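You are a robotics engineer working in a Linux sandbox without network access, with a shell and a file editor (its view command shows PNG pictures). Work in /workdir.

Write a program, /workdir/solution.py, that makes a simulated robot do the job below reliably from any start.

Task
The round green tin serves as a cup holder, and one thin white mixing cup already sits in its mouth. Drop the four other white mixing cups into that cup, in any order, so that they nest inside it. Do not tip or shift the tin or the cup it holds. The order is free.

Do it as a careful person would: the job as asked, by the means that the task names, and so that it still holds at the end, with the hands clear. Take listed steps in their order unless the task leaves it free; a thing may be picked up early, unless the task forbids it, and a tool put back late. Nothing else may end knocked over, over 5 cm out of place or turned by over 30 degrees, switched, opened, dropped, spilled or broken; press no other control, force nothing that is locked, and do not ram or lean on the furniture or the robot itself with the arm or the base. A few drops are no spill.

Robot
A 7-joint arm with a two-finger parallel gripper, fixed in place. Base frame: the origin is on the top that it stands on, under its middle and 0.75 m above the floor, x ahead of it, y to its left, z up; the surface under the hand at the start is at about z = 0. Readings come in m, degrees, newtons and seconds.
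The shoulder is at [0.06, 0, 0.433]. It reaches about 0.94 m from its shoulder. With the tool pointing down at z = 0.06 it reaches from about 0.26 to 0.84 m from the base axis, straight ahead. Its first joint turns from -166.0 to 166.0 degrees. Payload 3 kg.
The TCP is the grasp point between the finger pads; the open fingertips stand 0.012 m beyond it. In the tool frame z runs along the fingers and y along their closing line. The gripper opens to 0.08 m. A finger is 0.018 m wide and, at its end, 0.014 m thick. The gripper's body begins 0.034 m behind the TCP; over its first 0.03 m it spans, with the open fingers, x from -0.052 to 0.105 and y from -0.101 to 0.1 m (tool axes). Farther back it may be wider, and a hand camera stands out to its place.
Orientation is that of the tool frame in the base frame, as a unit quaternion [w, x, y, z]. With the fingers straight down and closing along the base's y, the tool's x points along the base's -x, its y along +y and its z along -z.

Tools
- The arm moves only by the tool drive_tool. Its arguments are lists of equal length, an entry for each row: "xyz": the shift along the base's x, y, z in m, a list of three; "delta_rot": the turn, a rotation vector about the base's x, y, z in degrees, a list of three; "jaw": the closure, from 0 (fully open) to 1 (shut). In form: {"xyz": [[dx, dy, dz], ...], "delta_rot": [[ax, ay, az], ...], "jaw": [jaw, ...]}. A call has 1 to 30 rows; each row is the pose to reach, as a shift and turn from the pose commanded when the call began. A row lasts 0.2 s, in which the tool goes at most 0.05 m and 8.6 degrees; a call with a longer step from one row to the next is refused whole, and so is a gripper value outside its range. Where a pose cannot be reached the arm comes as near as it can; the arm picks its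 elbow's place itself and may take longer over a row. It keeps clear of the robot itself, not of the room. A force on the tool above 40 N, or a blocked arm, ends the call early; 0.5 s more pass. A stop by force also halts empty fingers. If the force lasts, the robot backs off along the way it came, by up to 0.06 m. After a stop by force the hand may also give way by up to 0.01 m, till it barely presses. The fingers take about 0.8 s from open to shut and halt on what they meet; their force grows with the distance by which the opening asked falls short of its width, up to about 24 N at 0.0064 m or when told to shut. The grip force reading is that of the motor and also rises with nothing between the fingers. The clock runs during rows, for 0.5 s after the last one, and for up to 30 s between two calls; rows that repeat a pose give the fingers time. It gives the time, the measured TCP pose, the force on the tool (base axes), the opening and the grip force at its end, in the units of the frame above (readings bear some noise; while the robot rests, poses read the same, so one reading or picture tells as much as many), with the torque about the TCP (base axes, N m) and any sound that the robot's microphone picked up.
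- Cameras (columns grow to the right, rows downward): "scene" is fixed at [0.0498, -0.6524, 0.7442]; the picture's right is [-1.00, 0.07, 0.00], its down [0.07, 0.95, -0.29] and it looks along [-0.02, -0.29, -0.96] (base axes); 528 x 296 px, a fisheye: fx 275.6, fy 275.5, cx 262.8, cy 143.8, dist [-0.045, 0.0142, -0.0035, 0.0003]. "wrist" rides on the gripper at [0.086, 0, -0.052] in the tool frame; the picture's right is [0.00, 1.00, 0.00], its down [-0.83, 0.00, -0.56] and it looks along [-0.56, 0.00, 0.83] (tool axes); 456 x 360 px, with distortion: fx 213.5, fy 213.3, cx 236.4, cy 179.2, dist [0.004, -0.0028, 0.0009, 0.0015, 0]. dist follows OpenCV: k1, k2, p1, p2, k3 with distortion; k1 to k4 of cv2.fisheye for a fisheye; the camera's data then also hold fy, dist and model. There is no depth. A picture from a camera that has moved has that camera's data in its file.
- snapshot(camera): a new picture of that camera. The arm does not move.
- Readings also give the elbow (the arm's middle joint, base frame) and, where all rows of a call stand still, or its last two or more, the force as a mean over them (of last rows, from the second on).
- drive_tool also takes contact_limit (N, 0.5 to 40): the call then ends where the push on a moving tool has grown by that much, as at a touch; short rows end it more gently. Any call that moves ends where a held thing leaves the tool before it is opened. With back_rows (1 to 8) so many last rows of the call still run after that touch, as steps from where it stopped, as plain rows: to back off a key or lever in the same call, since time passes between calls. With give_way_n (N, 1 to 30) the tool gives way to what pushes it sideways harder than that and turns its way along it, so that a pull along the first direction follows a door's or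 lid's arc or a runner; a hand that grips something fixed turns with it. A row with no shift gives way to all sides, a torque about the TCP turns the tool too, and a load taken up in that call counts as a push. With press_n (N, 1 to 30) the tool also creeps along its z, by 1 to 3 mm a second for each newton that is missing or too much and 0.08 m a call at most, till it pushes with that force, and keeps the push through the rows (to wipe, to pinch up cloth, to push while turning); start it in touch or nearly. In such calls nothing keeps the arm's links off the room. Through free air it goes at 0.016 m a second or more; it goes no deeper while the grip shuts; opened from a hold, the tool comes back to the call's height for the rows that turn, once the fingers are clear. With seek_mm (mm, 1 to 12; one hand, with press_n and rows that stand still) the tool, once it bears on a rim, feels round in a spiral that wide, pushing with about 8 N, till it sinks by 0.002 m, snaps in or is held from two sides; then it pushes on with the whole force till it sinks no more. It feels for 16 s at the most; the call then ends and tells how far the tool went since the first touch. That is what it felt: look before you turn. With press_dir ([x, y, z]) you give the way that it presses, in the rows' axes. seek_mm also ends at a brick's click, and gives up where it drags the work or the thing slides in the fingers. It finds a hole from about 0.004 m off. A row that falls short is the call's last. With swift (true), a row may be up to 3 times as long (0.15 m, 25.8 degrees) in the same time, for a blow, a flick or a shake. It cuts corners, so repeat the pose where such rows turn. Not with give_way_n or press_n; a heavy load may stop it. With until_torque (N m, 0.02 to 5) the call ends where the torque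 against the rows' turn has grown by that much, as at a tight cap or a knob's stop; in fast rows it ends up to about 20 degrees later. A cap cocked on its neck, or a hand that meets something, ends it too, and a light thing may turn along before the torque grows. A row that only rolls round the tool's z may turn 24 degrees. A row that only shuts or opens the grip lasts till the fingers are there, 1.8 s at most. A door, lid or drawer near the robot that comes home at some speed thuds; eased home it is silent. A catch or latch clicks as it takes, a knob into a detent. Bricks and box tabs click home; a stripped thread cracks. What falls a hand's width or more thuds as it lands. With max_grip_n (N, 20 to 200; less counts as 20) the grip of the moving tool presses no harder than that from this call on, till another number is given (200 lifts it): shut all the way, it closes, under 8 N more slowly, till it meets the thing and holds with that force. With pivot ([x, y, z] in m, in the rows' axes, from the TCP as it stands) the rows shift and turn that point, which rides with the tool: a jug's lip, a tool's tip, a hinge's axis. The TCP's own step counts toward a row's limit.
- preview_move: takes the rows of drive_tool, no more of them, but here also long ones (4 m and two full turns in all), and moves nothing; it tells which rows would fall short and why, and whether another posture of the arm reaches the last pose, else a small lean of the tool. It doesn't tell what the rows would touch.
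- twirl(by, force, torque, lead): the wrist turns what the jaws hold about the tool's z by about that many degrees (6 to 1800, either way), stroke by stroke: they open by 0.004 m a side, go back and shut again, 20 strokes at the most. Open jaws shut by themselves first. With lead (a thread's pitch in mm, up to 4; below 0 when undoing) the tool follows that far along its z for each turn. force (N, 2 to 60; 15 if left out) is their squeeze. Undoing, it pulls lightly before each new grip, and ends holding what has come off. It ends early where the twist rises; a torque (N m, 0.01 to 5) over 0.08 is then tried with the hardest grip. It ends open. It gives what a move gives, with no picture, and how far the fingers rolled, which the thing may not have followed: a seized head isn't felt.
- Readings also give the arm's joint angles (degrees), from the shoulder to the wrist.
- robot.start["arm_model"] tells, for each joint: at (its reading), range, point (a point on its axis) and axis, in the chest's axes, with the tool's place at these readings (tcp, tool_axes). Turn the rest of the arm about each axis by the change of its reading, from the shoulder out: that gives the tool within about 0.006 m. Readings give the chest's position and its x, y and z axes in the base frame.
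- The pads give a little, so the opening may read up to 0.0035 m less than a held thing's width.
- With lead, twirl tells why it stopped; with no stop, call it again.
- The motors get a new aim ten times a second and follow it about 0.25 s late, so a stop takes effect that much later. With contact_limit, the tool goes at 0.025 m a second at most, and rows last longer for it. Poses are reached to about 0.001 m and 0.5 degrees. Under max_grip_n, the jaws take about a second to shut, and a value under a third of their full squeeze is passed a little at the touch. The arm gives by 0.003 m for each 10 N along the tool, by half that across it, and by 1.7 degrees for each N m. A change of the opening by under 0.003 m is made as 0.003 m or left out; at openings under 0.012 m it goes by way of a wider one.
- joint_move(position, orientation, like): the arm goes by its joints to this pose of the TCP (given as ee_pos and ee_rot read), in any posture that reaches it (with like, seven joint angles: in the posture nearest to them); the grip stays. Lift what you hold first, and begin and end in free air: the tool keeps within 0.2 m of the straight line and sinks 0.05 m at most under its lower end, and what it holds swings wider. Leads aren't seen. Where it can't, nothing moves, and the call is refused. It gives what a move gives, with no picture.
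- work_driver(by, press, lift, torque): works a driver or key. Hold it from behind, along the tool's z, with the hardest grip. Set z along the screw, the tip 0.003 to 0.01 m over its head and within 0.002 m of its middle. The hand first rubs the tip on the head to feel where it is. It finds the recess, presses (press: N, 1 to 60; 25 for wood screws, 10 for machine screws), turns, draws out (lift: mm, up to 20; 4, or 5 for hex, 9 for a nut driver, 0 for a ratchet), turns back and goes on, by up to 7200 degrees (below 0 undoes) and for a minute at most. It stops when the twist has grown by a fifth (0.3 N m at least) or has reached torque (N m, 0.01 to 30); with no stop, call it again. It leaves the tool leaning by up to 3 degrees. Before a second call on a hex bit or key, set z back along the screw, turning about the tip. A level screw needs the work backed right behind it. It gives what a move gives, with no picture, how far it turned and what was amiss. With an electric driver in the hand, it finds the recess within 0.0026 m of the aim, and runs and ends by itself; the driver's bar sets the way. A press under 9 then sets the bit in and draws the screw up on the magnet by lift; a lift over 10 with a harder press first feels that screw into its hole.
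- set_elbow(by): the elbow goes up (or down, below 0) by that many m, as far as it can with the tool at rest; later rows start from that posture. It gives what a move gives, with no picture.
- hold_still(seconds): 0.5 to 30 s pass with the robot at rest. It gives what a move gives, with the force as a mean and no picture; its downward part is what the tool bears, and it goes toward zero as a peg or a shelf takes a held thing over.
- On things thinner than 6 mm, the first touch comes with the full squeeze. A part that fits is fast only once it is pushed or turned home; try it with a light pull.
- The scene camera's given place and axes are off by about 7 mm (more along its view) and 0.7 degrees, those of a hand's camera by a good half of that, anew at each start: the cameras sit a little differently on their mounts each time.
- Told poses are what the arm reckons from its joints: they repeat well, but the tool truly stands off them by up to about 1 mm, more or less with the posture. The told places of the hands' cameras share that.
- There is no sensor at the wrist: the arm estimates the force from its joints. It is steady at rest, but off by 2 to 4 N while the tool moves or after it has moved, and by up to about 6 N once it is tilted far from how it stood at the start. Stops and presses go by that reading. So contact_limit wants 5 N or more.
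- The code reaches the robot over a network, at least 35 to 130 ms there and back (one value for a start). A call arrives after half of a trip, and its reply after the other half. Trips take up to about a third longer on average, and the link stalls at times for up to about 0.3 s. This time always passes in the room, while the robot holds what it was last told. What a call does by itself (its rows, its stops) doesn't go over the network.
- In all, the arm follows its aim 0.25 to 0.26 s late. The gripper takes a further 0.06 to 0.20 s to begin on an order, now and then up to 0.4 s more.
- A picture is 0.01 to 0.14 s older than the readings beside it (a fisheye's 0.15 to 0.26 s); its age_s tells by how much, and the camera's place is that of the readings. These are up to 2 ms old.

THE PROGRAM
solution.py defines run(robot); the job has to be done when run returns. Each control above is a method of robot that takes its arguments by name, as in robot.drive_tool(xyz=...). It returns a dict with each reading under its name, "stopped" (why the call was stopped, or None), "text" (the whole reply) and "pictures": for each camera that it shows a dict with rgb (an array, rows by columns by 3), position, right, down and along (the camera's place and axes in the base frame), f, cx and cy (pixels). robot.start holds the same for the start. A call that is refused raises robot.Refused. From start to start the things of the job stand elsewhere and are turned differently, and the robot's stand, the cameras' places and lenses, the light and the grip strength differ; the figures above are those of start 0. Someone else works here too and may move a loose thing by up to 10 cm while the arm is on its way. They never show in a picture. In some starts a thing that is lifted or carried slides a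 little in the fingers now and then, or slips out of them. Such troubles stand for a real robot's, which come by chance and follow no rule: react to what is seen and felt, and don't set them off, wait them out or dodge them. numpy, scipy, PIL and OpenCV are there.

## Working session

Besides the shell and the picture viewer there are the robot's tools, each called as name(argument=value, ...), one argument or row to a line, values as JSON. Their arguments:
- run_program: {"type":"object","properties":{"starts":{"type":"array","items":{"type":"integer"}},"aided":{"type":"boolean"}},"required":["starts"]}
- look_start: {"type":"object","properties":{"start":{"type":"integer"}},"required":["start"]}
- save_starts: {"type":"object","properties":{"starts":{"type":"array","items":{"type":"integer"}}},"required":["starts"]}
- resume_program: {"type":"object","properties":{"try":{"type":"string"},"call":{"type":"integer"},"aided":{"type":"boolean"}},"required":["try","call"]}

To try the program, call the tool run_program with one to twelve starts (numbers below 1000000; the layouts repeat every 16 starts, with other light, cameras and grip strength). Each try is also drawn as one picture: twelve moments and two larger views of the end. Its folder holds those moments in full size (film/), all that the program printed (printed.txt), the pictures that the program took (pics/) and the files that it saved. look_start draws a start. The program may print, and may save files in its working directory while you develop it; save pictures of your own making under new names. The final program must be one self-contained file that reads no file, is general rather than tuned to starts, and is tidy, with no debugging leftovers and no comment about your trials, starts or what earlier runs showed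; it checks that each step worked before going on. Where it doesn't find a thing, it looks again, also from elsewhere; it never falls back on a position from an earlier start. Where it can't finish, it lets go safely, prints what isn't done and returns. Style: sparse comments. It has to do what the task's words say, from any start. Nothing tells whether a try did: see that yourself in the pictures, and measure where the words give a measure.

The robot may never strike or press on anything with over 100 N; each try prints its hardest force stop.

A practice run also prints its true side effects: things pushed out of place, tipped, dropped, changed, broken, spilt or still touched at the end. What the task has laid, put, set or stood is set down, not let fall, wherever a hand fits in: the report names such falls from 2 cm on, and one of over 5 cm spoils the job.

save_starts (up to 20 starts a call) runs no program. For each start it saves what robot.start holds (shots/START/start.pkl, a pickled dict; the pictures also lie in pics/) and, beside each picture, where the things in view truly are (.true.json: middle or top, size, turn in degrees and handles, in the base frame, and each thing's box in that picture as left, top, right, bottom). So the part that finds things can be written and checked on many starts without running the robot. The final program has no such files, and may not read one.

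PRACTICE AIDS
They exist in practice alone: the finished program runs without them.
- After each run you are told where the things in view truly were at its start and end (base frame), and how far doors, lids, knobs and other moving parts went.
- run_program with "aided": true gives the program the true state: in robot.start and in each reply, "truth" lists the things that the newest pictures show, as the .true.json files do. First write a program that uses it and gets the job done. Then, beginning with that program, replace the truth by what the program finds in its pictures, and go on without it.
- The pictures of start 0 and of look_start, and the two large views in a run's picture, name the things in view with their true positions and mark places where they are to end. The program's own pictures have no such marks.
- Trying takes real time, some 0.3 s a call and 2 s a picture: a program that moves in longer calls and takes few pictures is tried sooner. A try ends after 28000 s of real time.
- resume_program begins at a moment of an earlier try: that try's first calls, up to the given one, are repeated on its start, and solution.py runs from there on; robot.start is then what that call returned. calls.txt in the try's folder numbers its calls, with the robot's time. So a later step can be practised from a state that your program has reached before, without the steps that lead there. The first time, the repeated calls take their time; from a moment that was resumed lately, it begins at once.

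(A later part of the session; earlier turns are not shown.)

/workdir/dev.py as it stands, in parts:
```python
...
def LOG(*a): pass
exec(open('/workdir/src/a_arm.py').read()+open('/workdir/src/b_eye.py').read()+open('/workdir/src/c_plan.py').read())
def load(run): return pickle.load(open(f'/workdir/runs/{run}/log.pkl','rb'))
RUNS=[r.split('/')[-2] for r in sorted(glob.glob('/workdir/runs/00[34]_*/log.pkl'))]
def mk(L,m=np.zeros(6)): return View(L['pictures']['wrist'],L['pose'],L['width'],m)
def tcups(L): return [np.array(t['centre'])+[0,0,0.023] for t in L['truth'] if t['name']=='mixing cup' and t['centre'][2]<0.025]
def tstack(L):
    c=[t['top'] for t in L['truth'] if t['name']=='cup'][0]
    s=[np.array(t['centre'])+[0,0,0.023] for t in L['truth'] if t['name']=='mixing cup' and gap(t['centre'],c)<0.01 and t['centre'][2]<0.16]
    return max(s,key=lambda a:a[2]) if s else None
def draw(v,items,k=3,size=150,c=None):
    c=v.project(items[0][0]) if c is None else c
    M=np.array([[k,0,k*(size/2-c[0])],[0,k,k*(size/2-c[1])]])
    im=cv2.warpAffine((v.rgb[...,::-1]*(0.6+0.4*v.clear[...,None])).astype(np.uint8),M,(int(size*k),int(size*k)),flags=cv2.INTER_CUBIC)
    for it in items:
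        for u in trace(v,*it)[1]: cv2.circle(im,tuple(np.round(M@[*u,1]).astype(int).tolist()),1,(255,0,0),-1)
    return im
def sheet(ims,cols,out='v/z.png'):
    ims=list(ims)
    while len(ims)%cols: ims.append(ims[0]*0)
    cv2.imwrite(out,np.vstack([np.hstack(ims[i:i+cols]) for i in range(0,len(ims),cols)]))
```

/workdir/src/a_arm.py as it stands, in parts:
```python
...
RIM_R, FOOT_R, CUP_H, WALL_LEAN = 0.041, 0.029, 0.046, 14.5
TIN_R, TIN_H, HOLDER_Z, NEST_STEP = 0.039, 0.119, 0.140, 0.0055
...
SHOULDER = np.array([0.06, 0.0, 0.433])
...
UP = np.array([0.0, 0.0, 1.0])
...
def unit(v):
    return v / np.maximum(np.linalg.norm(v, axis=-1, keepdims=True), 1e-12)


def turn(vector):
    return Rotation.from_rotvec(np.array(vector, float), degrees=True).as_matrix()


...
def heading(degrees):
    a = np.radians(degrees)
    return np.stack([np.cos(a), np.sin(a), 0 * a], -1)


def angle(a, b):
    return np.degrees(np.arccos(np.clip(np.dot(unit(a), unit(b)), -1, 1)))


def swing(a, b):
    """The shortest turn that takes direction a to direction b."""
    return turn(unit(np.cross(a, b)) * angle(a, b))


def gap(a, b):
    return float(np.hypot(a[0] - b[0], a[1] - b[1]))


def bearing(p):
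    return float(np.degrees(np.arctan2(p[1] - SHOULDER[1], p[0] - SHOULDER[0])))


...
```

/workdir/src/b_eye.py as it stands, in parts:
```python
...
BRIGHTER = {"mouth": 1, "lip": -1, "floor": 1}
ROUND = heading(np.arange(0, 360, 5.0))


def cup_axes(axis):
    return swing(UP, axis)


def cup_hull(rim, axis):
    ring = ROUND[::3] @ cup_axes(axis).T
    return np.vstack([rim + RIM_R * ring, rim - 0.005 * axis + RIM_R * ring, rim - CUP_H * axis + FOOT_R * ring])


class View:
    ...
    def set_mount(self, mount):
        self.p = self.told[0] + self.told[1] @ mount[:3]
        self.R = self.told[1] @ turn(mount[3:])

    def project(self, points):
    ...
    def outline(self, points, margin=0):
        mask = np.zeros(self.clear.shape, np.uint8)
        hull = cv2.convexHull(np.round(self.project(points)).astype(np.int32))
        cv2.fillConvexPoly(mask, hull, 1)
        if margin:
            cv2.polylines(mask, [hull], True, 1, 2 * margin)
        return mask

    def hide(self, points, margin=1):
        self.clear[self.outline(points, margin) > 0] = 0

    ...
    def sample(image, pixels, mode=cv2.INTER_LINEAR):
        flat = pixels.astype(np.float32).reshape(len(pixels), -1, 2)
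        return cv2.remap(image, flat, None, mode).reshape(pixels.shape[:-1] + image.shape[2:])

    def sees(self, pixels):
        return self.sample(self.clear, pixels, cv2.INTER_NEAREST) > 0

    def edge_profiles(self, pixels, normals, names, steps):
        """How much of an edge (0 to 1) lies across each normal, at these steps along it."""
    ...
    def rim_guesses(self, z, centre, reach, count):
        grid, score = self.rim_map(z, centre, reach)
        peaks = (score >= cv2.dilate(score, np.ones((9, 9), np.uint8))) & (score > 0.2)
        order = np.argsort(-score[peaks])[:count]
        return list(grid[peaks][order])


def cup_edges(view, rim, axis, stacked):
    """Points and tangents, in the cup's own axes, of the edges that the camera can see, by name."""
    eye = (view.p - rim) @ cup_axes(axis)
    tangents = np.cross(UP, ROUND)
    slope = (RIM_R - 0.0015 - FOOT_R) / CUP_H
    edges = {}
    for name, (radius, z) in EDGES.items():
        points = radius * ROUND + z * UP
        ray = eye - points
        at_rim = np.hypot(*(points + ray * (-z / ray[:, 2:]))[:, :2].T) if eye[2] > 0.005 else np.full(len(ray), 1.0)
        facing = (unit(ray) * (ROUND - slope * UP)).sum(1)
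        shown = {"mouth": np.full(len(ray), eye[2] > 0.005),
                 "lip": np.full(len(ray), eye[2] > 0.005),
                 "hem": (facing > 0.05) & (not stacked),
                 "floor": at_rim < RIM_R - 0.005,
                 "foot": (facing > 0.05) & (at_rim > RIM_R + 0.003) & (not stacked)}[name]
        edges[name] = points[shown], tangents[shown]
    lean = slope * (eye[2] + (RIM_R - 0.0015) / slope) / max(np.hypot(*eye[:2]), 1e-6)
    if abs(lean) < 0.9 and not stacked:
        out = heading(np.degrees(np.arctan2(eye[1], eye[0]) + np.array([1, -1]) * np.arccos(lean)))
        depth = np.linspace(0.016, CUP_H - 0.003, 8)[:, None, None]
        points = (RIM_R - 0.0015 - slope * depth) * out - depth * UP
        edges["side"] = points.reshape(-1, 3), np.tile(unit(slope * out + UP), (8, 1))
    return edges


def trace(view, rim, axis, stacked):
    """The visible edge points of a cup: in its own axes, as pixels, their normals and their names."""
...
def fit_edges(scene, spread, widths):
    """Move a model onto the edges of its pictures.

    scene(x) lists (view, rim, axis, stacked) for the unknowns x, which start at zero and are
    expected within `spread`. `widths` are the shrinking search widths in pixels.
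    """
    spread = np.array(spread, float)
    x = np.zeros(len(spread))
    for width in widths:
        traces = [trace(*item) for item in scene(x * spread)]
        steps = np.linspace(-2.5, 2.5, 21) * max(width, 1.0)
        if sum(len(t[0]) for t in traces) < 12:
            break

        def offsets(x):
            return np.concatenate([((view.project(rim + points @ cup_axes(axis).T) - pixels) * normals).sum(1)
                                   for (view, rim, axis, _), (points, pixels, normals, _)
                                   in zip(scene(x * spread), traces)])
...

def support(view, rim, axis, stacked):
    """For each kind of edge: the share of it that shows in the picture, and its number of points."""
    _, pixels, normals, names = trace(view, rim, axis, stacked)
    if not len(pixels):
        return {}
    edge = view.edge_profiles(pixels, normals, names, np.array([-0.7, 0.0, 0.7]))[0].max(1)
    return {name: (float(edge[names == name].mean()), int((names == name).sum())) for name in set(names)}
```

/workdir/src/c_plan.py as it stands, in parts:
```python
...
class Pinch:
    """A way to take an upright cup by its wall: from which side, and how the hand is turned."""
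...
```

View /workdir/v/z.png

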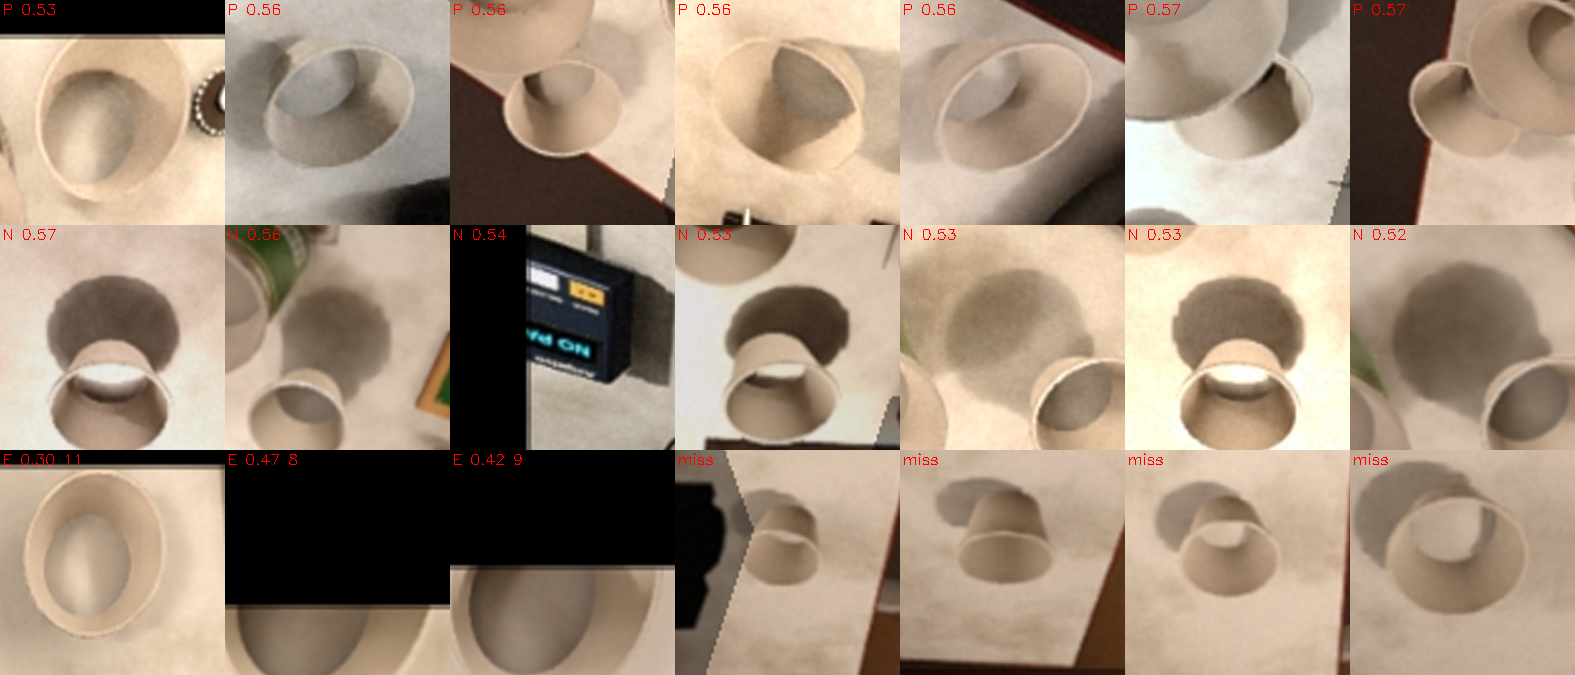

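```bash
cd /workdir; python3 - <<'E'
s=open('src/b_eye.py').read()
i=s.index('def support(')
s=s[:i]+'''def support(view, rim, axis, stacked):
    """How well (0 to 1) the picture shows this cup's edges, and what share of its rim is in sight."""
    _, pixels, normals, names = trace(view, rim, axis, stacked)
    share = float((names == "mouth").sum()) / len(ROUND)
    if share < 0.2:
        return 0.0, share
    edge = view.edge_profiles(pixels, normals, names, np.array([-0.7, 0.0, 0.7]))[0].max(1)
    return float(np.average(edge, weights=[WORTH[name] for name in names])), share


def tipped(axis, lean):
    return turn(cup_axes(axis) @ [*lean, 0]) @ axis


def fit_cup(views, rim, axis, stacked, spread, widths):
    """Fit one cup to the pictures; `spread` is for x, y, z and lean. Gives (score, rim, axis)."""
    x = fit_edges(lambda x: [(view, rim + x[:3], tipped(axis, x[3:]), stacked) for view in views],
                  [*spread, spread[3]], widths)
    rim, axis = rim + x[:3], tipped(axis, x[3:])
    scores, shares = np.array([support(view, rim, axis, stacked) for view in views]).T
    weights = shares ** 2 * (shares > 0.3) / [np.linalg.norm(rim - view.p) for view in views]
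    if not weights.any():
        return 0.0, rim, axis
    return float(np.average(scores, weights=weights)) * min(1.0, 0.5 + shares.max()), rim, axis


def best(fits):
    return max(fits, key=lambda fit: fit[0], default=(0.0, None, None))


def tin_hull(rim):
    return np.vstack([rim * [1, 1, 0] + TIN_R * ROUND, rim * [1, 1, 0] + TIN_H * UP + TIN_R * ROUND, rim + RIM_R * ROUND])


def stands_in_tin(view, rim):
    """Whether green shows under this rim, as far as a tin would show there."""
    body = view.outline(tin_hull(rim)) & view.clear & (1 - view.outline(cup_hull(rim, UP), 3))
    r, g, b = view.rgb[body > 0].astype(float).T
    return len(g) < 150 or ((g > 1.02 * r) & (g > 1.2 * b)).mean() > 0.15


def find_stack(view, around, reach):
    """The best (score, rim, axis) of a cup at the tin's height."""
    guesses = [guess for dz in (-0.014, 0, 0.014) for guess in view.rim_guesses(around[2] + dz, around, reach, 3)]
    fits = [fit_cup([view], guess, UP, True, (0.004, 0.004, 0.006, 0), (2, 1.4, 1, 1)) for guess in guesses]
    return best(fit for fit in fits if abs(fit[1][2] - around[2]) < 0.035 and stands_in_tin(view, fit[1]))


def looks_white(view, rim, axis):
    inside = view.rgb[(view.outline(cup_hull(rim, axis)) & view.clear) > 0]
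    if len(inside) < 20:
        return True
    colour = np.median(inside, 0)
    return colour.min() > 0.2 * np.percentile(view.rgb, 90) and colour.max() < 2 * colour.min()


def find_cups(views, around, reach, stack):
    """Upright cups on the bench as (score, rim), the surest first."""
    guesses = []
    for view in views:
        for guess in view.rim_guesses(CUP_H, around, reach, 10 if reach > 0.2 else 5):
            if all(gap(guess, other) > 0.004 for other in guesses) and looks_white(view, guess, UP):
                guesses.append(guess)
    fits = [fit_cup(views, guess, UP, False, (0.004, 0.004, 0.002, 0), (2, 1.4, 1)) for guess in guesses]
    cups = []
    for score, rim, _ in sorted(fits, key=lambda fit: -fit[0]):
        if score > FAINT and all(gap(rim, other) > 1.75 * RIM_R for other in [stack] + [cup[1] for cup in cups]):
            cups.append((score, np.array([*rim[:2], CUP_H])))
    return cups


def find_held(view, held):
    """The best (score, rim, axis) of a cup in the fingers, in tool axes; `held` is how it was last."""
    p, R = view.tool

    def slid(shift, pitch):
        about = turn([0, pitch, 0])
        return p + R @ (about @ held[0] + shift * UP), R @ about @ held[1]

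    def fit(start):
        return fit_cup([view], *start, False, (0.003, 0.003, 0.003, 4), (6, 4, 3, 2, 1.4, 1, 1))

    fits = [fit(slid(shift, 0)) for shift in (0, 0.004)]
    if best(fits)[0] < SURE:
        fits += [fit(slid(shift, pitch)) for shift in (0, 0.005, 0.01) for pitch in range(-48, 49, 8)]
    fits = [(score, R.T @ (rim - p), R.T @ axis) for score, rim, axis in fits if looks_white(view, rim, axis)]
    return best(fit for fit in fits if is_pinched(*fit[1:]))


def is_pinched(rim, axis):
    """Whether a cup (in tool axes) has its wall between the finger pads."""
    pad = 0.006 * UP - rim
    depth = -pad @ axis
    radius = np.linalg.norm(pad + depth * axis)
    return -0.008 < depth < 0.03 and abs(radius - (RIM_R - 0.002 - 0.25 * depth)) < 0.005


def calibrate(views, apparent, stack):
    """The camera's mount and the stack's place, from where the stack appears in several pictures."""
    seen = [(rim - view.p) @ view.R for view, rim in zip(views, apparent)]

    def misses(x):
        for view in views:
            view.set_mount(x[:6] * MOUNT_SPREAD)
        rim = stack + 0.01 * np.array([*x[6:], 0])
        errors = [((rim - view.p) @ view.R - at) / [0.0007, 0.0007, 0.002] for view, at in zip(views, seen)]
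        return np.concatenate([*errors, x[:6]])

    solution = least_squares(misses, np.zeros(8))
    if np.abs(solution.fun).max() > 5:
        return None
    return refine(views, solution.x[:6] * MOUNT_SPREAD, stack + 0.01 * np.array([*solution.x[6:], 0]), [])


def refine(views, mount, stack, cups):
    """Fit the camera's mount, the stack and the cups to all pictures at once."""
    def scene(x):
        for view in views:
            view.set_mount(mount + x[:6])
        places = [rim + [*shift, 0] for rim, shift in zip([stack] + cups, x[6:].reshape(-1, 2))]
        return [(view, rim, UP, i == 0) for view in views for i, rim in enumerate(places)]

    x = fit_edges(scene, [*(0.3 * MOUNT_SPREAD)] + [0.002] * 2 * (1 + len(cups)), (2, 1.4, 1, 1, 1))
    return mount + x[:6], stack + [*x[6:8], 0]


class Clutter:
    """How high other things may stand, carved from pictures in which bare bench or floor shows."""
    CELL, REACH = 0.01, 1.15

    def __init__(self, views, stack):
        ticks = np.arange(-self.REACH, self.REACH, self.CELL)
        ground = np.stack([*np.meshgrid(ticks, ticks, indexing="ij"), np.zeros((len(ticks),) * 2)], -1)
        masks = [self.bare(view, stack) for view in views]
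        standing = np.ones(ground.shape[:2], bool)
        self.height = np.zeros(ground.shape[:2], np.float32)
        for z in np.arange(0.0, 0.17, 0.015):
            seen = np.zeros_like(standing)
            for view, bare in zip(views, masks):
                pixels = view.project(ground + z * UP)
                visible = view.sees(pixels)
                standing &= ~(visible & (view.sample(bare, pixels, cv2.INTER_NEAREST) > 0))
                seen |= visible
            standing &= seen | (z > 0)
            self.height[standing] = z + 0.01
        self.height = cv2.dilate(self.height, np.ones((3, 3), np.uint8))

    @staticmethod
    def bare(view, stack):
        def disc(size):
            return cv2.getStructuringElement(cv2.MORPH_ELLIPSE, (size, size))

        colour = cv2.GaussianBlur(view.rgb, (0, 0), 1.5).astype(float) + 5
        grey = colour.mean(2)
        bright = grey >= np.percentile(grey, 80)
        tint = colour / np.median(colour[bright], 0)
        bench = (tint.mean(2) > 0.4) & (tint.max(2) < 1.3 * tint.min(2))
        smooth = np.hypot(*np.gradient(grey)) < 1.5
        floor = cv2.morphologyEx((smooth & ~bench).astype(np.uint8), cv2.MORPH_OPEN, disc(35))
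        other = ~bench & (cv2.dilate(floor, disc(7)) == 0) & (view.outline(tin_hull(stack), 3) == 0)
        other = cv2.morphologyEx(other.astype(np.uint8), cv2.MORPH_OPEN, disc(7))
        return 1 - cv2.morphologyEx(other, cv2.MORPH_CLOSE, disc(15))

    def clearance(self, points):
        i, j = np.clip(np.round((points[:, :2] + self.REACH) / self.CELL).astype(int), 0, len(self.height) - 1).T
        over = self.height[i, j] > 0
        return float((points[:, 2] - self.height[i, j])[over].min(initial=1.0))
'''
s=s.replace('ROUND = heading','''WORTH = {"mouth": 1.0, "lip": 0.7, "hem": 0.2, "floor": 1.5, "foot": 1.0, "side": 1.0}
FAINT, SURE = 0.5, 0.6
MOUNT_SPREAD = np.array([0.004, 0.004, 0.006, 0.5, 0.5, 0.5])
ROUND = heading''')
s=s.replace('''    spread = np.array(spread, float)
    x = np.zeros(len(spread))
''','''    spread = np.diag(spread)[:, np.flatnonzero(spread)]
    x = np.zeros(spread.shape[1])
''').replace("x * spread","spread @ x")
s=s.replace('''    return turn(unit(np.cross''','''    return turn(unit(np.cross''')
s=s.replace('''def cup_axes(axis):
    return swing(UP, axis)
''','''def cup_axes(axis):
    x, y, z = axis
    k = 1 / max(1 + z, 1e-9)
    return np.array([[1 - k * x * x, -k * x * y, x], [-k * x * y, 1 - k * y * y, y], [-x, -y, z]])
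''')
s=s.replace('''    tangents = np.cross(UP, ROUND)
''','''    tangents = ROUND[:, [1, 0, 2]] * [-1, 1, 0]
''')
open('src/b_eye.py','w').write(s)
E
cat > t.py <<'E'
from dev import *
M=pickle.load(open('mounts.pkl','rb')); M2={}
ims=[]
for run in RUNS:
    log=load(run); t=time.time(); T=tstack(log[2])
    v=mk(log[0]); f=find_stack(v,np.array([*v.p[:2],HOLDER_Z]),0.4)
    o=f'{run[4:]:8} search {f[0]:.2f} {((f[1]-T)*1000).round() if f[0] else None}'
    V=[mk(L) for L in log[1:4]]; F=[find_stack(v,T+[.005,.005,0],0.04) for v in V]
    m,st=calibrate(V,[f[1] for f in F],T+[.005,.005,0])
    o+=f' cal {np.round([f[0] for f in F],2)} {((st-T)*1000).round(1)[:2]}'
    S=[mk(L,m) for L in log[4:7]]
    for v in S: v.hide(tin_hull(st))
    cups=find_cups(S,SHOULDER+0.5*heading(bearing(st)),0.5,st)
    TC=tcups(log[4])
    o+=' cups '+' '.join(f'{s:.2f}/{1000*min(gap(c,x) for x in TC):.0f}' for s,c in cups)
    S=[mk(L,m) for L in log[4:7]]
    m,st=refine(V+S,m,st,[c for s,c in cups if s>0.55]); M2[run]=m
    o+=f' ref {((st-T)*1000).round(1)[:2]} dm {((m-M[run])*[1e3,1e3,1e3,1,1,1]).round(1)} {time.time()-t:.1f}s'
    print(o)
    if run[4:] in('start8','start10','start3','start7'):
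        c=Clutter(V+S,st); h=cv2.applyColorMap((c.height/0.18*255).astype(np.uint8),cv2.COLORMAP_INFERNO)
        for x in TC+[st]: cv2.circle(h,(int((x[1]+1.15)*100),int((x[0]+1.15)*100)),4,(0,255,0),1)
        ims+=[cv2.resize(h[100:225,45:175],(456,360),interpolation=cv2.INTER_NEAREST)]+[np.where(c.bare(v,st)[...,None]>0,v.rgb[...,::-1],v.rgb[...,::-1]//2+np.uint8([120,0,0])) for v in S[:2]]
sheet([cv2.resize(i,None,fx=.8,fy=.8) for i in ims],3); pickle.dump(M2,open('mounts2.pkl','wb'))
E
python3 t.py
```

```text
start15  search 0.64 [ -5. -10.  15.] cal [0.76 0.75 0.66] [-1.8  1.1] cups 0.75/3 0.74/2 0.73/4 0.59/2 ref [-1.3  0.5] dm [ 1.4 -1.   0.5 -0.2 -0.1  0. ] 6.7s
start3   search 0.73 [ 0. 10. 12.] cal [0.75 0.73 0.71] [-0.5  1.9] cups 0.75/2 0.71/0 0.69/1 0.62/3 ref [-0.7  1.6] dm [ 1.7 -1.7  1.6 -0.  -0.2 -0.1] 6.3sTraceback (most recent call last):
  File "/workdir/t.py", line 9, in <module>
    m,st=calibrate(V,[f[1] for f in F],T+[.005,.005,0])
         ~~~~~~~~~^^^^^^^^^^^^^^^^^^^^^^^^^^^^^^^^^^^^^
  File "<string>", line 440, in calibrate
TypeError: unsupported operand type(s) for -: 'NoneType' and 'float'
```

View /workdir/v/z.png

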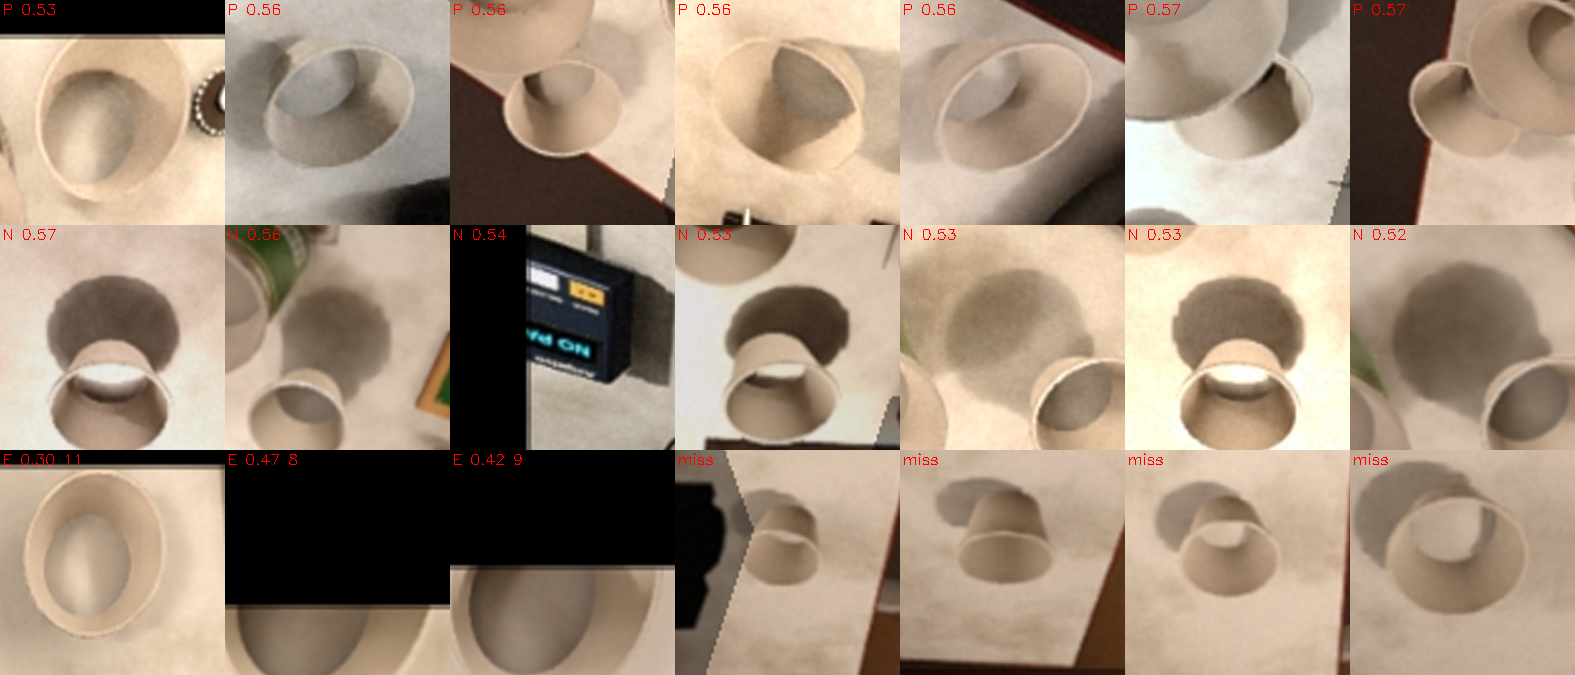

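```bash
cd /workdir; cat > t2.py <<'E'
from dev import *
M=pickle.load(open('mounts.pkl','rb'))
for run in RUNS:
    log=load(run); T=tstack(log[2]); o=run[4:]
    for L in log[:4]:
        view=mk(L,M[run]); rim=T
        body = view.outline(tin_hull(rim)) & view.clear & (1 - view.outline(cup_hull(rim, UP), 3))
        px=view.rgb[body>0].astype(float)
        if len(px)<20: o+=' | -'; continue
        r,g,b=px.T; w=np.median(view.rgb[view.rgb.mean(2)>=np.percentile(view.rgb.mean(2),75)],0); 
        inside=np.median(view.rgb[view.outline(rim+RIM_R*ROUND)&view.clear>0],0)
        R,G,B=((px+5)/inside).T
        o+=f' | {len(px):5} {((g > 1.02 * r) & (g > 1.2 * b)).mean():.2f} {((G>1.12*R)&(G>1.1*B)).mean():.2f} {fit_cup([view],T,UP,True,(.002,.002,.002,0),(2,1,1))[0]:.2f}'
    print(o)
E
python3 t2.py
```

```text
start15 |  1922 0.61 0.31 0.58 |   747 0.48 0.38 0.76 |  2055 0.54 0.49 0.75 |  1597 0.42 0.39 0.65
start3 |   576 0.33 0.56 0.71 |   664 0.28 0.58 0.75 |  1961 0.36 0.50 0.70 |  1508 0.17 0.33 0.70
start0 |   937 0.55 0.72 0.70 |   765 0.20 0.60 0.76 |  2042 0.30 0.55 0.71 |  1598 0.05 0.33 0.73
start1 |  2186 0.44 0.46 0.62 |   621 0.29 0.61 0.73 |  1818 0.27 0.47 0.73 |  1448 0.14 0.33 0.70
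start10 |  1974 0.51 0.34 0.64 |   661 0.21 0.49 0.78 |  1888 0.28 0.53 0.73 |  1511 0.16 0.35 0.71
start11 |   994 0.47 0.68 0.60 |   667 0.15 0.56 0.69 |  1971 0.30 0.60 0.68 |  1555 0.08 0.42 0.66
start13 |   406 0.15 0.50 0.69 |   759 0.23 0.56 0.75 |  2207 0.36 0.51 0.70 |  1717 0.13 0.35 0.69
start14 |  2295 0.64 0.71 0.59 |   704 0.36 0.63 0.76 |  1972 0.33 0.51 0.72 |  1570 0.02 0.36 0.72
start4 |  2612 0.51 0.69 0.00 |   721 0.22 0.49 0.73 |  1976 0.31 0.55 0.66 |  1541 0.06 0.35 0.63
start5 |   556 0.64 0.57 0.69 |   577 0.62 0.58 0.79 |  1830 0.57 0.52 0.72 |  1464 0.38 0.32 0.67
start6 |   981 0.50 0.61 0.67 |   683 0.20 0.54 0.73 |  2005 0.38 0.54 0.74 |  1609 0.14 0.34 0.70
start7 |   830 0.00 0.01 0.64 |   654 0.00 0.00 0.72 |  1958 0.00 0.15 0.65 |  1567 0.51 0.67 0.74
start8 |  1154 0.69 0.67 0.63 |   765 0.58 0.56 0.68 |  2073 0.50 0.50 0.69 |  1630 0.33 0.36 0.70
start9 |   698 0.49 0.67 0.65 |   659 0.44 0.60 0.72 |  1828 0.36 0.59 0.71 |  1529 0.17 0.36 0.70
```

```bash
cd /workdir; cat > t2.py <<'E'
from dev import *
M=pickle.load(open('mounts.pkl','rb'))
log=load('004_start7'); T=tstack(log[2])
ims=[draw(mk(L),[],k=2,size=180,c=mk(L).project(T-0.04*UP)) for L in log[:4]]
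sheet(ims,4)
v=mk(log[2],M['004_start7']); print(v.sample(v.rgb,v.project(T*[1,1,0]+np.array([[-.039,0,z] for z in np.arange(.01,.12,.01)]))).tolist(), v.sample(v.rgb,v.project(T[None])))
E
python3 t2.py
```

```text
[[48, 40, 24], [62, 52, 34], [79, 69, 49], [85, 76, 56], [91, 80, 61], [91, 80, 59], [88, 77, 57], [86, 74, 56], [81, 70, 50], [76, 63, 45], [77, 61, 39]] [[72 50 30]]
```

View /workdir/v/z.png

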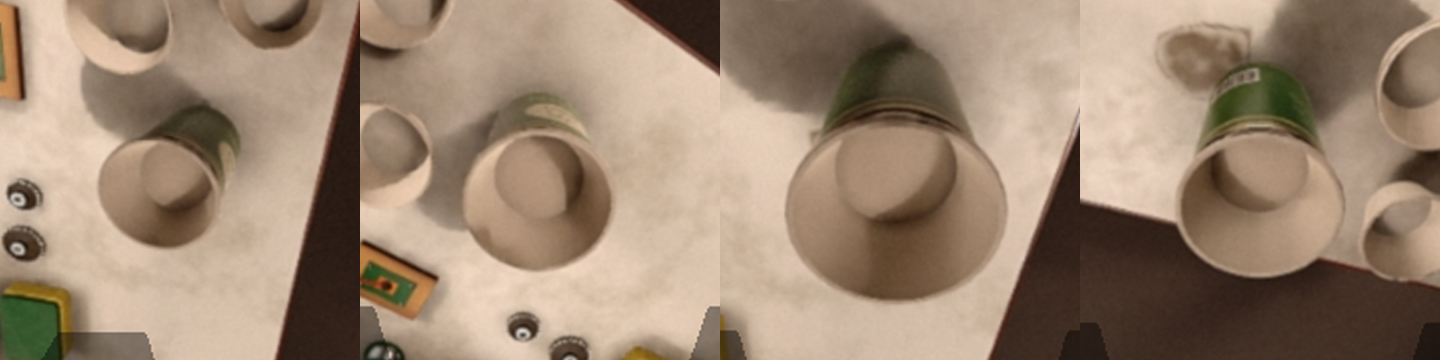

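```bash
cd /workdir; python3 - <<'E'
s=open('src/b_eye.py').read()
i=s.index('def stands_in_tin'); j=s.index('def find_stack')
s=s[:i]+'''def shows_green(view, rim):
    """Whether green shows under this rim. The tin is glossy, so it need not from every side."""
    cup = view.outline(cup_hull(rim, UP), 3)
    body = view.rgb[(view.outline(tin_hull(rim)) & view.clear & (1 - cup)) > 0]
    if len(body) < 50 or not (cup & view.clear).any():
        return False
    r, g, b = ((body + 5.0) / (np.median(view.rgb[(cup & view.clear) > 0], 0) + 5)).T
    return ((g > 1.1 * r) & (g > 1.05 * b)).mean() > 0.1


'''+s[j:]
s=s.replace("and stands_in_tin(view, fit[1]))","and looks_white(view, *fit[1:]))")
open('src/b_eye.py','w').write(s)
E
sed -i "s/o+=f' cal /o+=f' {sum(shows_green(v,st) for v in V)} cal /" t.py; python3 t.py
```

```text
start15  search 0.34 [149.   4. -20.] 3 cal [0.76 0.75 0.66] [-1.8  1.1] cups 0.75/3 0.74/2 0.73/4 0.59/2 ref [-1.3  0.5] dm [ 1.4 -1.   0.5 -0.2 -0.1  0. ] 5.4s
start3   search 0.73 [ 0. 10. 12.] 3 cal [0.75 0.73 0.71] [-0.5  1.9] cups 0.75/2 0.71/0 0.69/1 0.62/3 ref [-0.7  1.6] dm [ 1.7 -1.7  1.6 -0.  -0.2 -0.1] 4.9s
start0   search 0.72 [-4.  8. 11.] 3 cal [0.78 0.72 0.73] [1.5 0.2] cups 0.75/4 0.72/4 0.68/1 0.61/2 ref [1.1 0.4] dm [ 1.1 -0.5  1.9  0.1  0.1 -0.3] 5.7s
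start1   search 0.33 [  45. -107.  -11.] 3 cal [0.76 0.75 0.7 ] [0.4 1.3] cups 0.77/6 0.72/2 0.72/4 0.57/4 ref [0.2 0.9] dm [ 0.4 -1.   1.8 -0.2  0.   0.1] 5.2s
start10  search 0.46 [147.  -4. -15.] 3 cal [0.8  0.75 0.71] [0.2 2.1] cups 0.76/2 0.72/1 0.69/1 0.66/3 ref [0.3 1.7] dm [ 0.4  0.1  2.2 -0.1  0.1  0.1] 5.1s
start11  search 0.60 [ 1. -3.  4.] 3 cal [0.7  0.68 0.66] [-0.2 -0.7] cups 0.75/2 0.67/4 0.63/2 0.59/2 ref [-0.3 -1. ] dm [-1.3 -1.7  0.8 -0.2  0.2 -0.2] 6.0s
start13  search 0.70 [-6.  3. 22.] 3 cal [0.75 0.71 0.7 ] [-0.9  1.7] cups 0.76/3 0.74/0 0.71/0 0.62/4 ref [-1.1  1.5] dm [-0.2 -2.3  1.1 -0.3  0.1 -0.1] 5.2s
start14  search 0.37 [  3.   1. -14.] 3 cal [0.77 0.72 0.73] [ 0.4 -1.8] cups 0.77/5 0.75/5 0.73/7 0.59/5 ref [ 0.  -1.4] dm [-1.5 -0.8  3.  -0.3  0.2  0.1] 5.7s
start4   search 0.33 [ 107. -110.  -21.] 3 cal [0.74 0.66 0.63] [-0.2  1.5] cups 0.76/6 0.75/3 0.66/4 0.59/1 ref [-0.4  1.2] dm [ 2.2 -1.3  0.7 -0.2 -0.3  0. ] 6.1s
start5   search 0.73 [-13.  -2.  12.] 3 cal [0.8  0.73 0.67] [-0.6 -0.4] cups 0.75/4 0.70/2 0.65/1 0.60/1 ref [-0.4 -0.6] dm [-0.8 -3.1  1.7 -0.5  0.2 -0.1] 6.5s
start6   search 0.70 [-2. -6. 16.] 3 cal [0.73 0.74 0.7 ] [-1.3 -1.1] cups 0.76/3 0.75/4 0.69/2 0.64/3 ref [-1.6 -1.4] dm [-0.3 -4.2  0.6 -0.6 -0.1 -0.2] 6.3s
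start7   search 0.64 [-6. -2. 11.] 2 cal [0.72 0.64 0.73] [ 0.6 -1.4] cups 0.74/2 0.69/2 0.65/4 0.64/3 ref [ 0.3 -1.6] dm [-2.4 -1.1  1.2 -0.3  0.6 -0.6] 5.9s
start8   search 0.68 [-9.  8. 14.] 3 cal [0.7  0.69 0.7 ] [-1.2  0.9] cups 0.78/1 0.75/2 0.70/2 0.70/1 ref [-1.5  0.7] dm [ 2.   0.5  0.9  0.3 -0.4  0.3] 6.9s
start9   search 0.67 [-7.  5.  6.] 3 cal [0.73 0.71 0.7 ] [1.1 1.7] cups 0.76/3 0.70/4 0.70/5 0.62/3 ref [1.4 1.5] dm [-0.3  0.7  0.9 -0.1  0.3 -0.7] 6.8s
```

View /workdir/v/z.png

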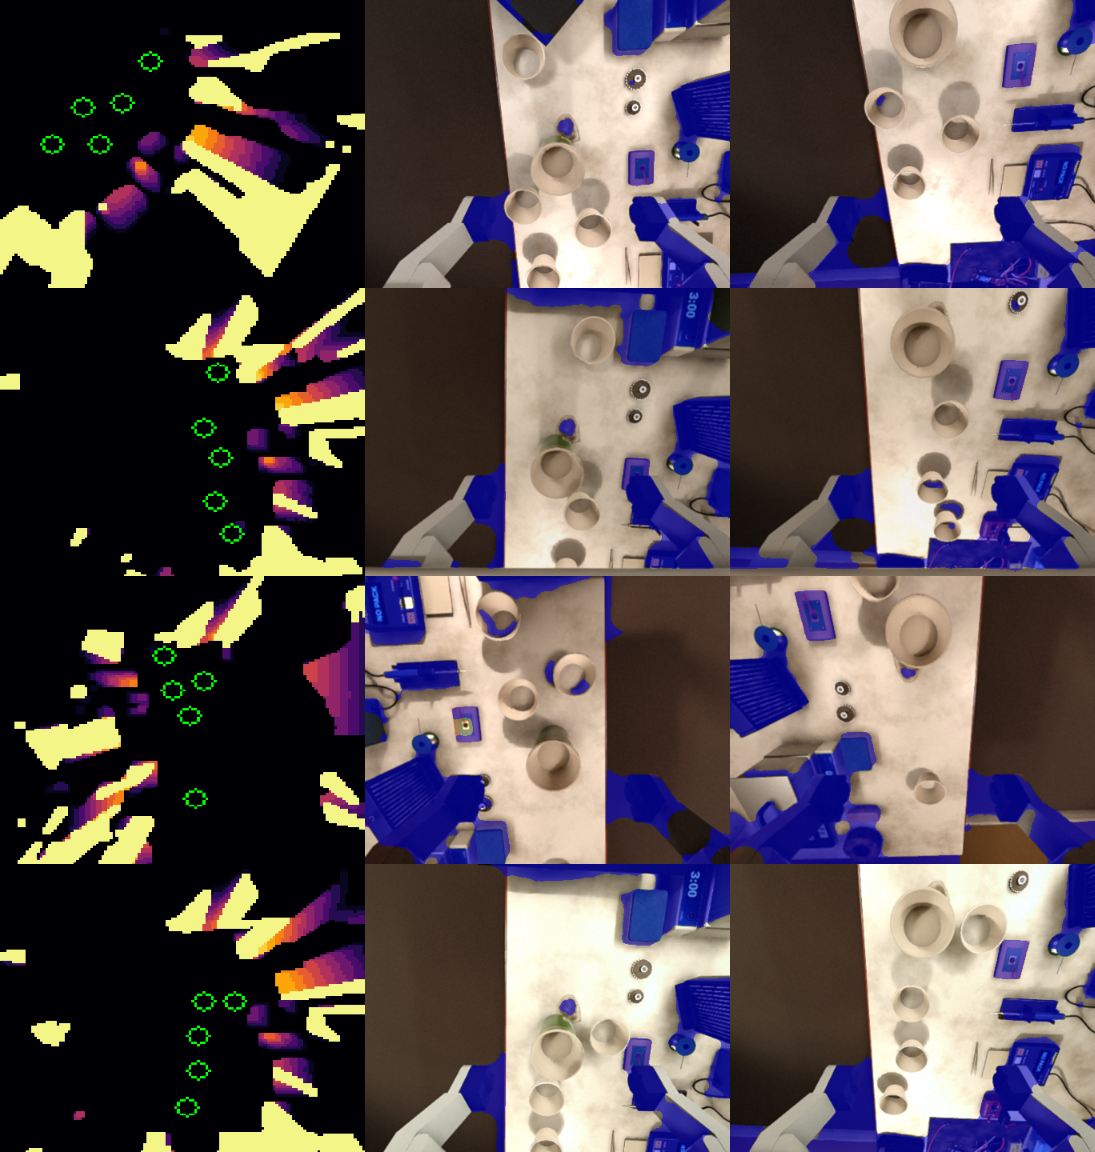

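```bash
cd /workdir; cat > ev.py <<'E'
from dev import *
import sys
if len(sys.argv)>1: exec(sys.argv[1])
R_={k:[] for k in('cal','held_over','held_entry','stack_over','stack_entry','rel','after','after_tilt','near','hover','sc_held','sc_stack','sc_after','sc_none')}
for run in RUNS:
    log=load(run); T=tstack(log[2]); T[2]=HOLDER_Z
    V=[mk(L) for L in log[1:4]]; F=[find_stack(v,T+[.005,.005,0],0.04) for v in V]
    m,st=calibrate(V,[f[1] for f in F],T+[.005,.005,0])
    S=[mk(L,m) for L in log[4:7]]
    m,st=refine(V+S,m,st,tcups(log[4])); R_['cal'].append(st-T)
    for L in log:
        tag=L['tag']
        if tag in('over','entry'):
            v=mk(L,m); p,R=v.tool; s,rim,ax=find_held(v,L['held']); R_['sc_held'].append([s])
            if not s: print('no held',run,tag); continue
            c=p+R@(rim-0.023*ax); tc=min([np.array(t['centre']) for t in L['truth'] if t['name']=='mixing cup'],key=lambda x:np.linalg.norm(x-c))
            fl=np.sign(L['held'][0][1]); B=turn(-bearing(T)*UP)*np.array([[1],[fl],[1]])
            R_['held_'+tag].append(B@(c-tc))
            v.hide(cup_hull(p+R@rim,R@ax),3); ts=tstack(L)
            if ts is None: continue
            s,r2,_=fit_cup([v],np.array([*st[:2],ts[2]]),UP,True,(.002,.002,.0005,0),(2,1.4,1,1))
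            if s: R_['stack_'+tag].append(B@(r2-ts))
            if tag=='over': R_['sc_stack'].append([s])
            if tag=='entry': R_['rel'].append(B@((c-tc)-(st-T)))
        if tag=='after':
            v=mk(L,m); ts=tstack(L)
            s,r2,ax=best(fit_cup([v],np.array([*st[:2],ts[2]+dz]),UP,True,(.0007,.0007,.003,2),(2,1.4,1,1)) for dz in(-.008,-.004,0,.004))
            R_['after'].append(r2-ts); R_['after_tilt'].append([angle(ax,UP)/1000]); R_['sc_after'].append([s])
        if tag in('near','hover'):
            v=mk(L,m); c=min(tcups(L),key=lambda c:gap(c,v.tool[0])); s,r2,ax=fit_cup([v],c+[.002,-.002,0],UP,False,(.004,.004,.001,0),(3,2,1.4,1,1)); R_[tag].append(r2-c)
            if tag=='hover' and len(R_['sc_none'])<12 and len(R_[tag])%4==0: R_['sc_none'].append([find_held(v,Pinch(c,0,1,0,0).held)[0]])
for k,a in R_.items():
    a=np.array(a)*(1 if k[:2]=='sc' else 1000); print(f'{k:12}',len(a),'mean',a.mean(0).round(2),'sd',a.std(0).round(2),'min',a.min(0).round(2),'max',a.max(0).round(2))
E
time python3 ev.py
```

```text
no held 003_start15 over
no held 004_start0 over
no held 004_start10 over
no held 004_start11 over
no held 004_start11 over
no held 004_start6 over
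no held 004_start6 over
no held 004_start7 entry
no held 004_start7 over
no held 004_start7 entry
no held 004_start7 entry
no held 004_start7 over
no held 004_start7 entry
no held 004_start9 over
no held 004_start9 entry
cal          14 mean [-0.3   0.29  0.  ] sd [0.89 1.19 0.  ] min [-1.65 -1.57  0.  ] max [1.36 1.74 0.  ]
held_over    46 mean [-1.01  0.34 -1.01] sd [0.94 1.19 0.65] min [-2.53 -1.74 -1.94] max [1.19 2.82 0.7 ]
held_entry   47 mean [-1.52 -0.07 -0.6 ] sd [1.11 1.25 0.59] min [-4.02 -2.13 -1.64] max [1.16 2.49 1.19]
stack_over   46 mean [-1.16 -0.36  0.56] sd [1.13 1.18 0.21] min [-3.2  -2.52  0.15] max [1.26 1.75 1.09]
stack_entry  47 mean [-1.81 -0.44 -0.02] sd [1.14 1.29 0.14] min [-3.64 -4.13 -0.5 ] max [0.71 2.05 0.22]
rel          47 mean [-1.09  0.05 -0.6 ] sd [0.59 0.52 0.59] min [-2.3  -0.92 -1.64] max [0.45 1.45 1.19]
after        52 mean [-1.12  0.69  1.8 ] sd [1.54 1.6  1.13] min [-3.46 -2.41 -1.03] max [3.45 3.79 4.43]
after_tilt   52 mean [0.89] sd [0.52] min [0.07] max [2.73]
near         57 mean [-0.44  0.12 -0.97] sd [1.03 1.31 0.79] min [-2.76 -2.38 -2.73] max [2.15 2.3  0.77]
hover        57 mean [-0.32  0.13 -0.45] sd [0.92 1.3  0.8 ] min [-2.18 -2.74 -2.21] max [1.93 2.5  1.3 ]
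sc_held      108 mean [0.65] sd [0.26] min [0.] max [0.83]
sc_stack     46 mean [0.7] sd [0.05] min [0.57] max [0.85]
sc_after     52 mean [0.69] sd [0.05] min [0.56] max [0.77]
sc_none      12 mean [0.27] sd [0.16] min [0.] max [0.41]
real	1m9.291s
user	1m9.169s
sys	0m0.296s
```

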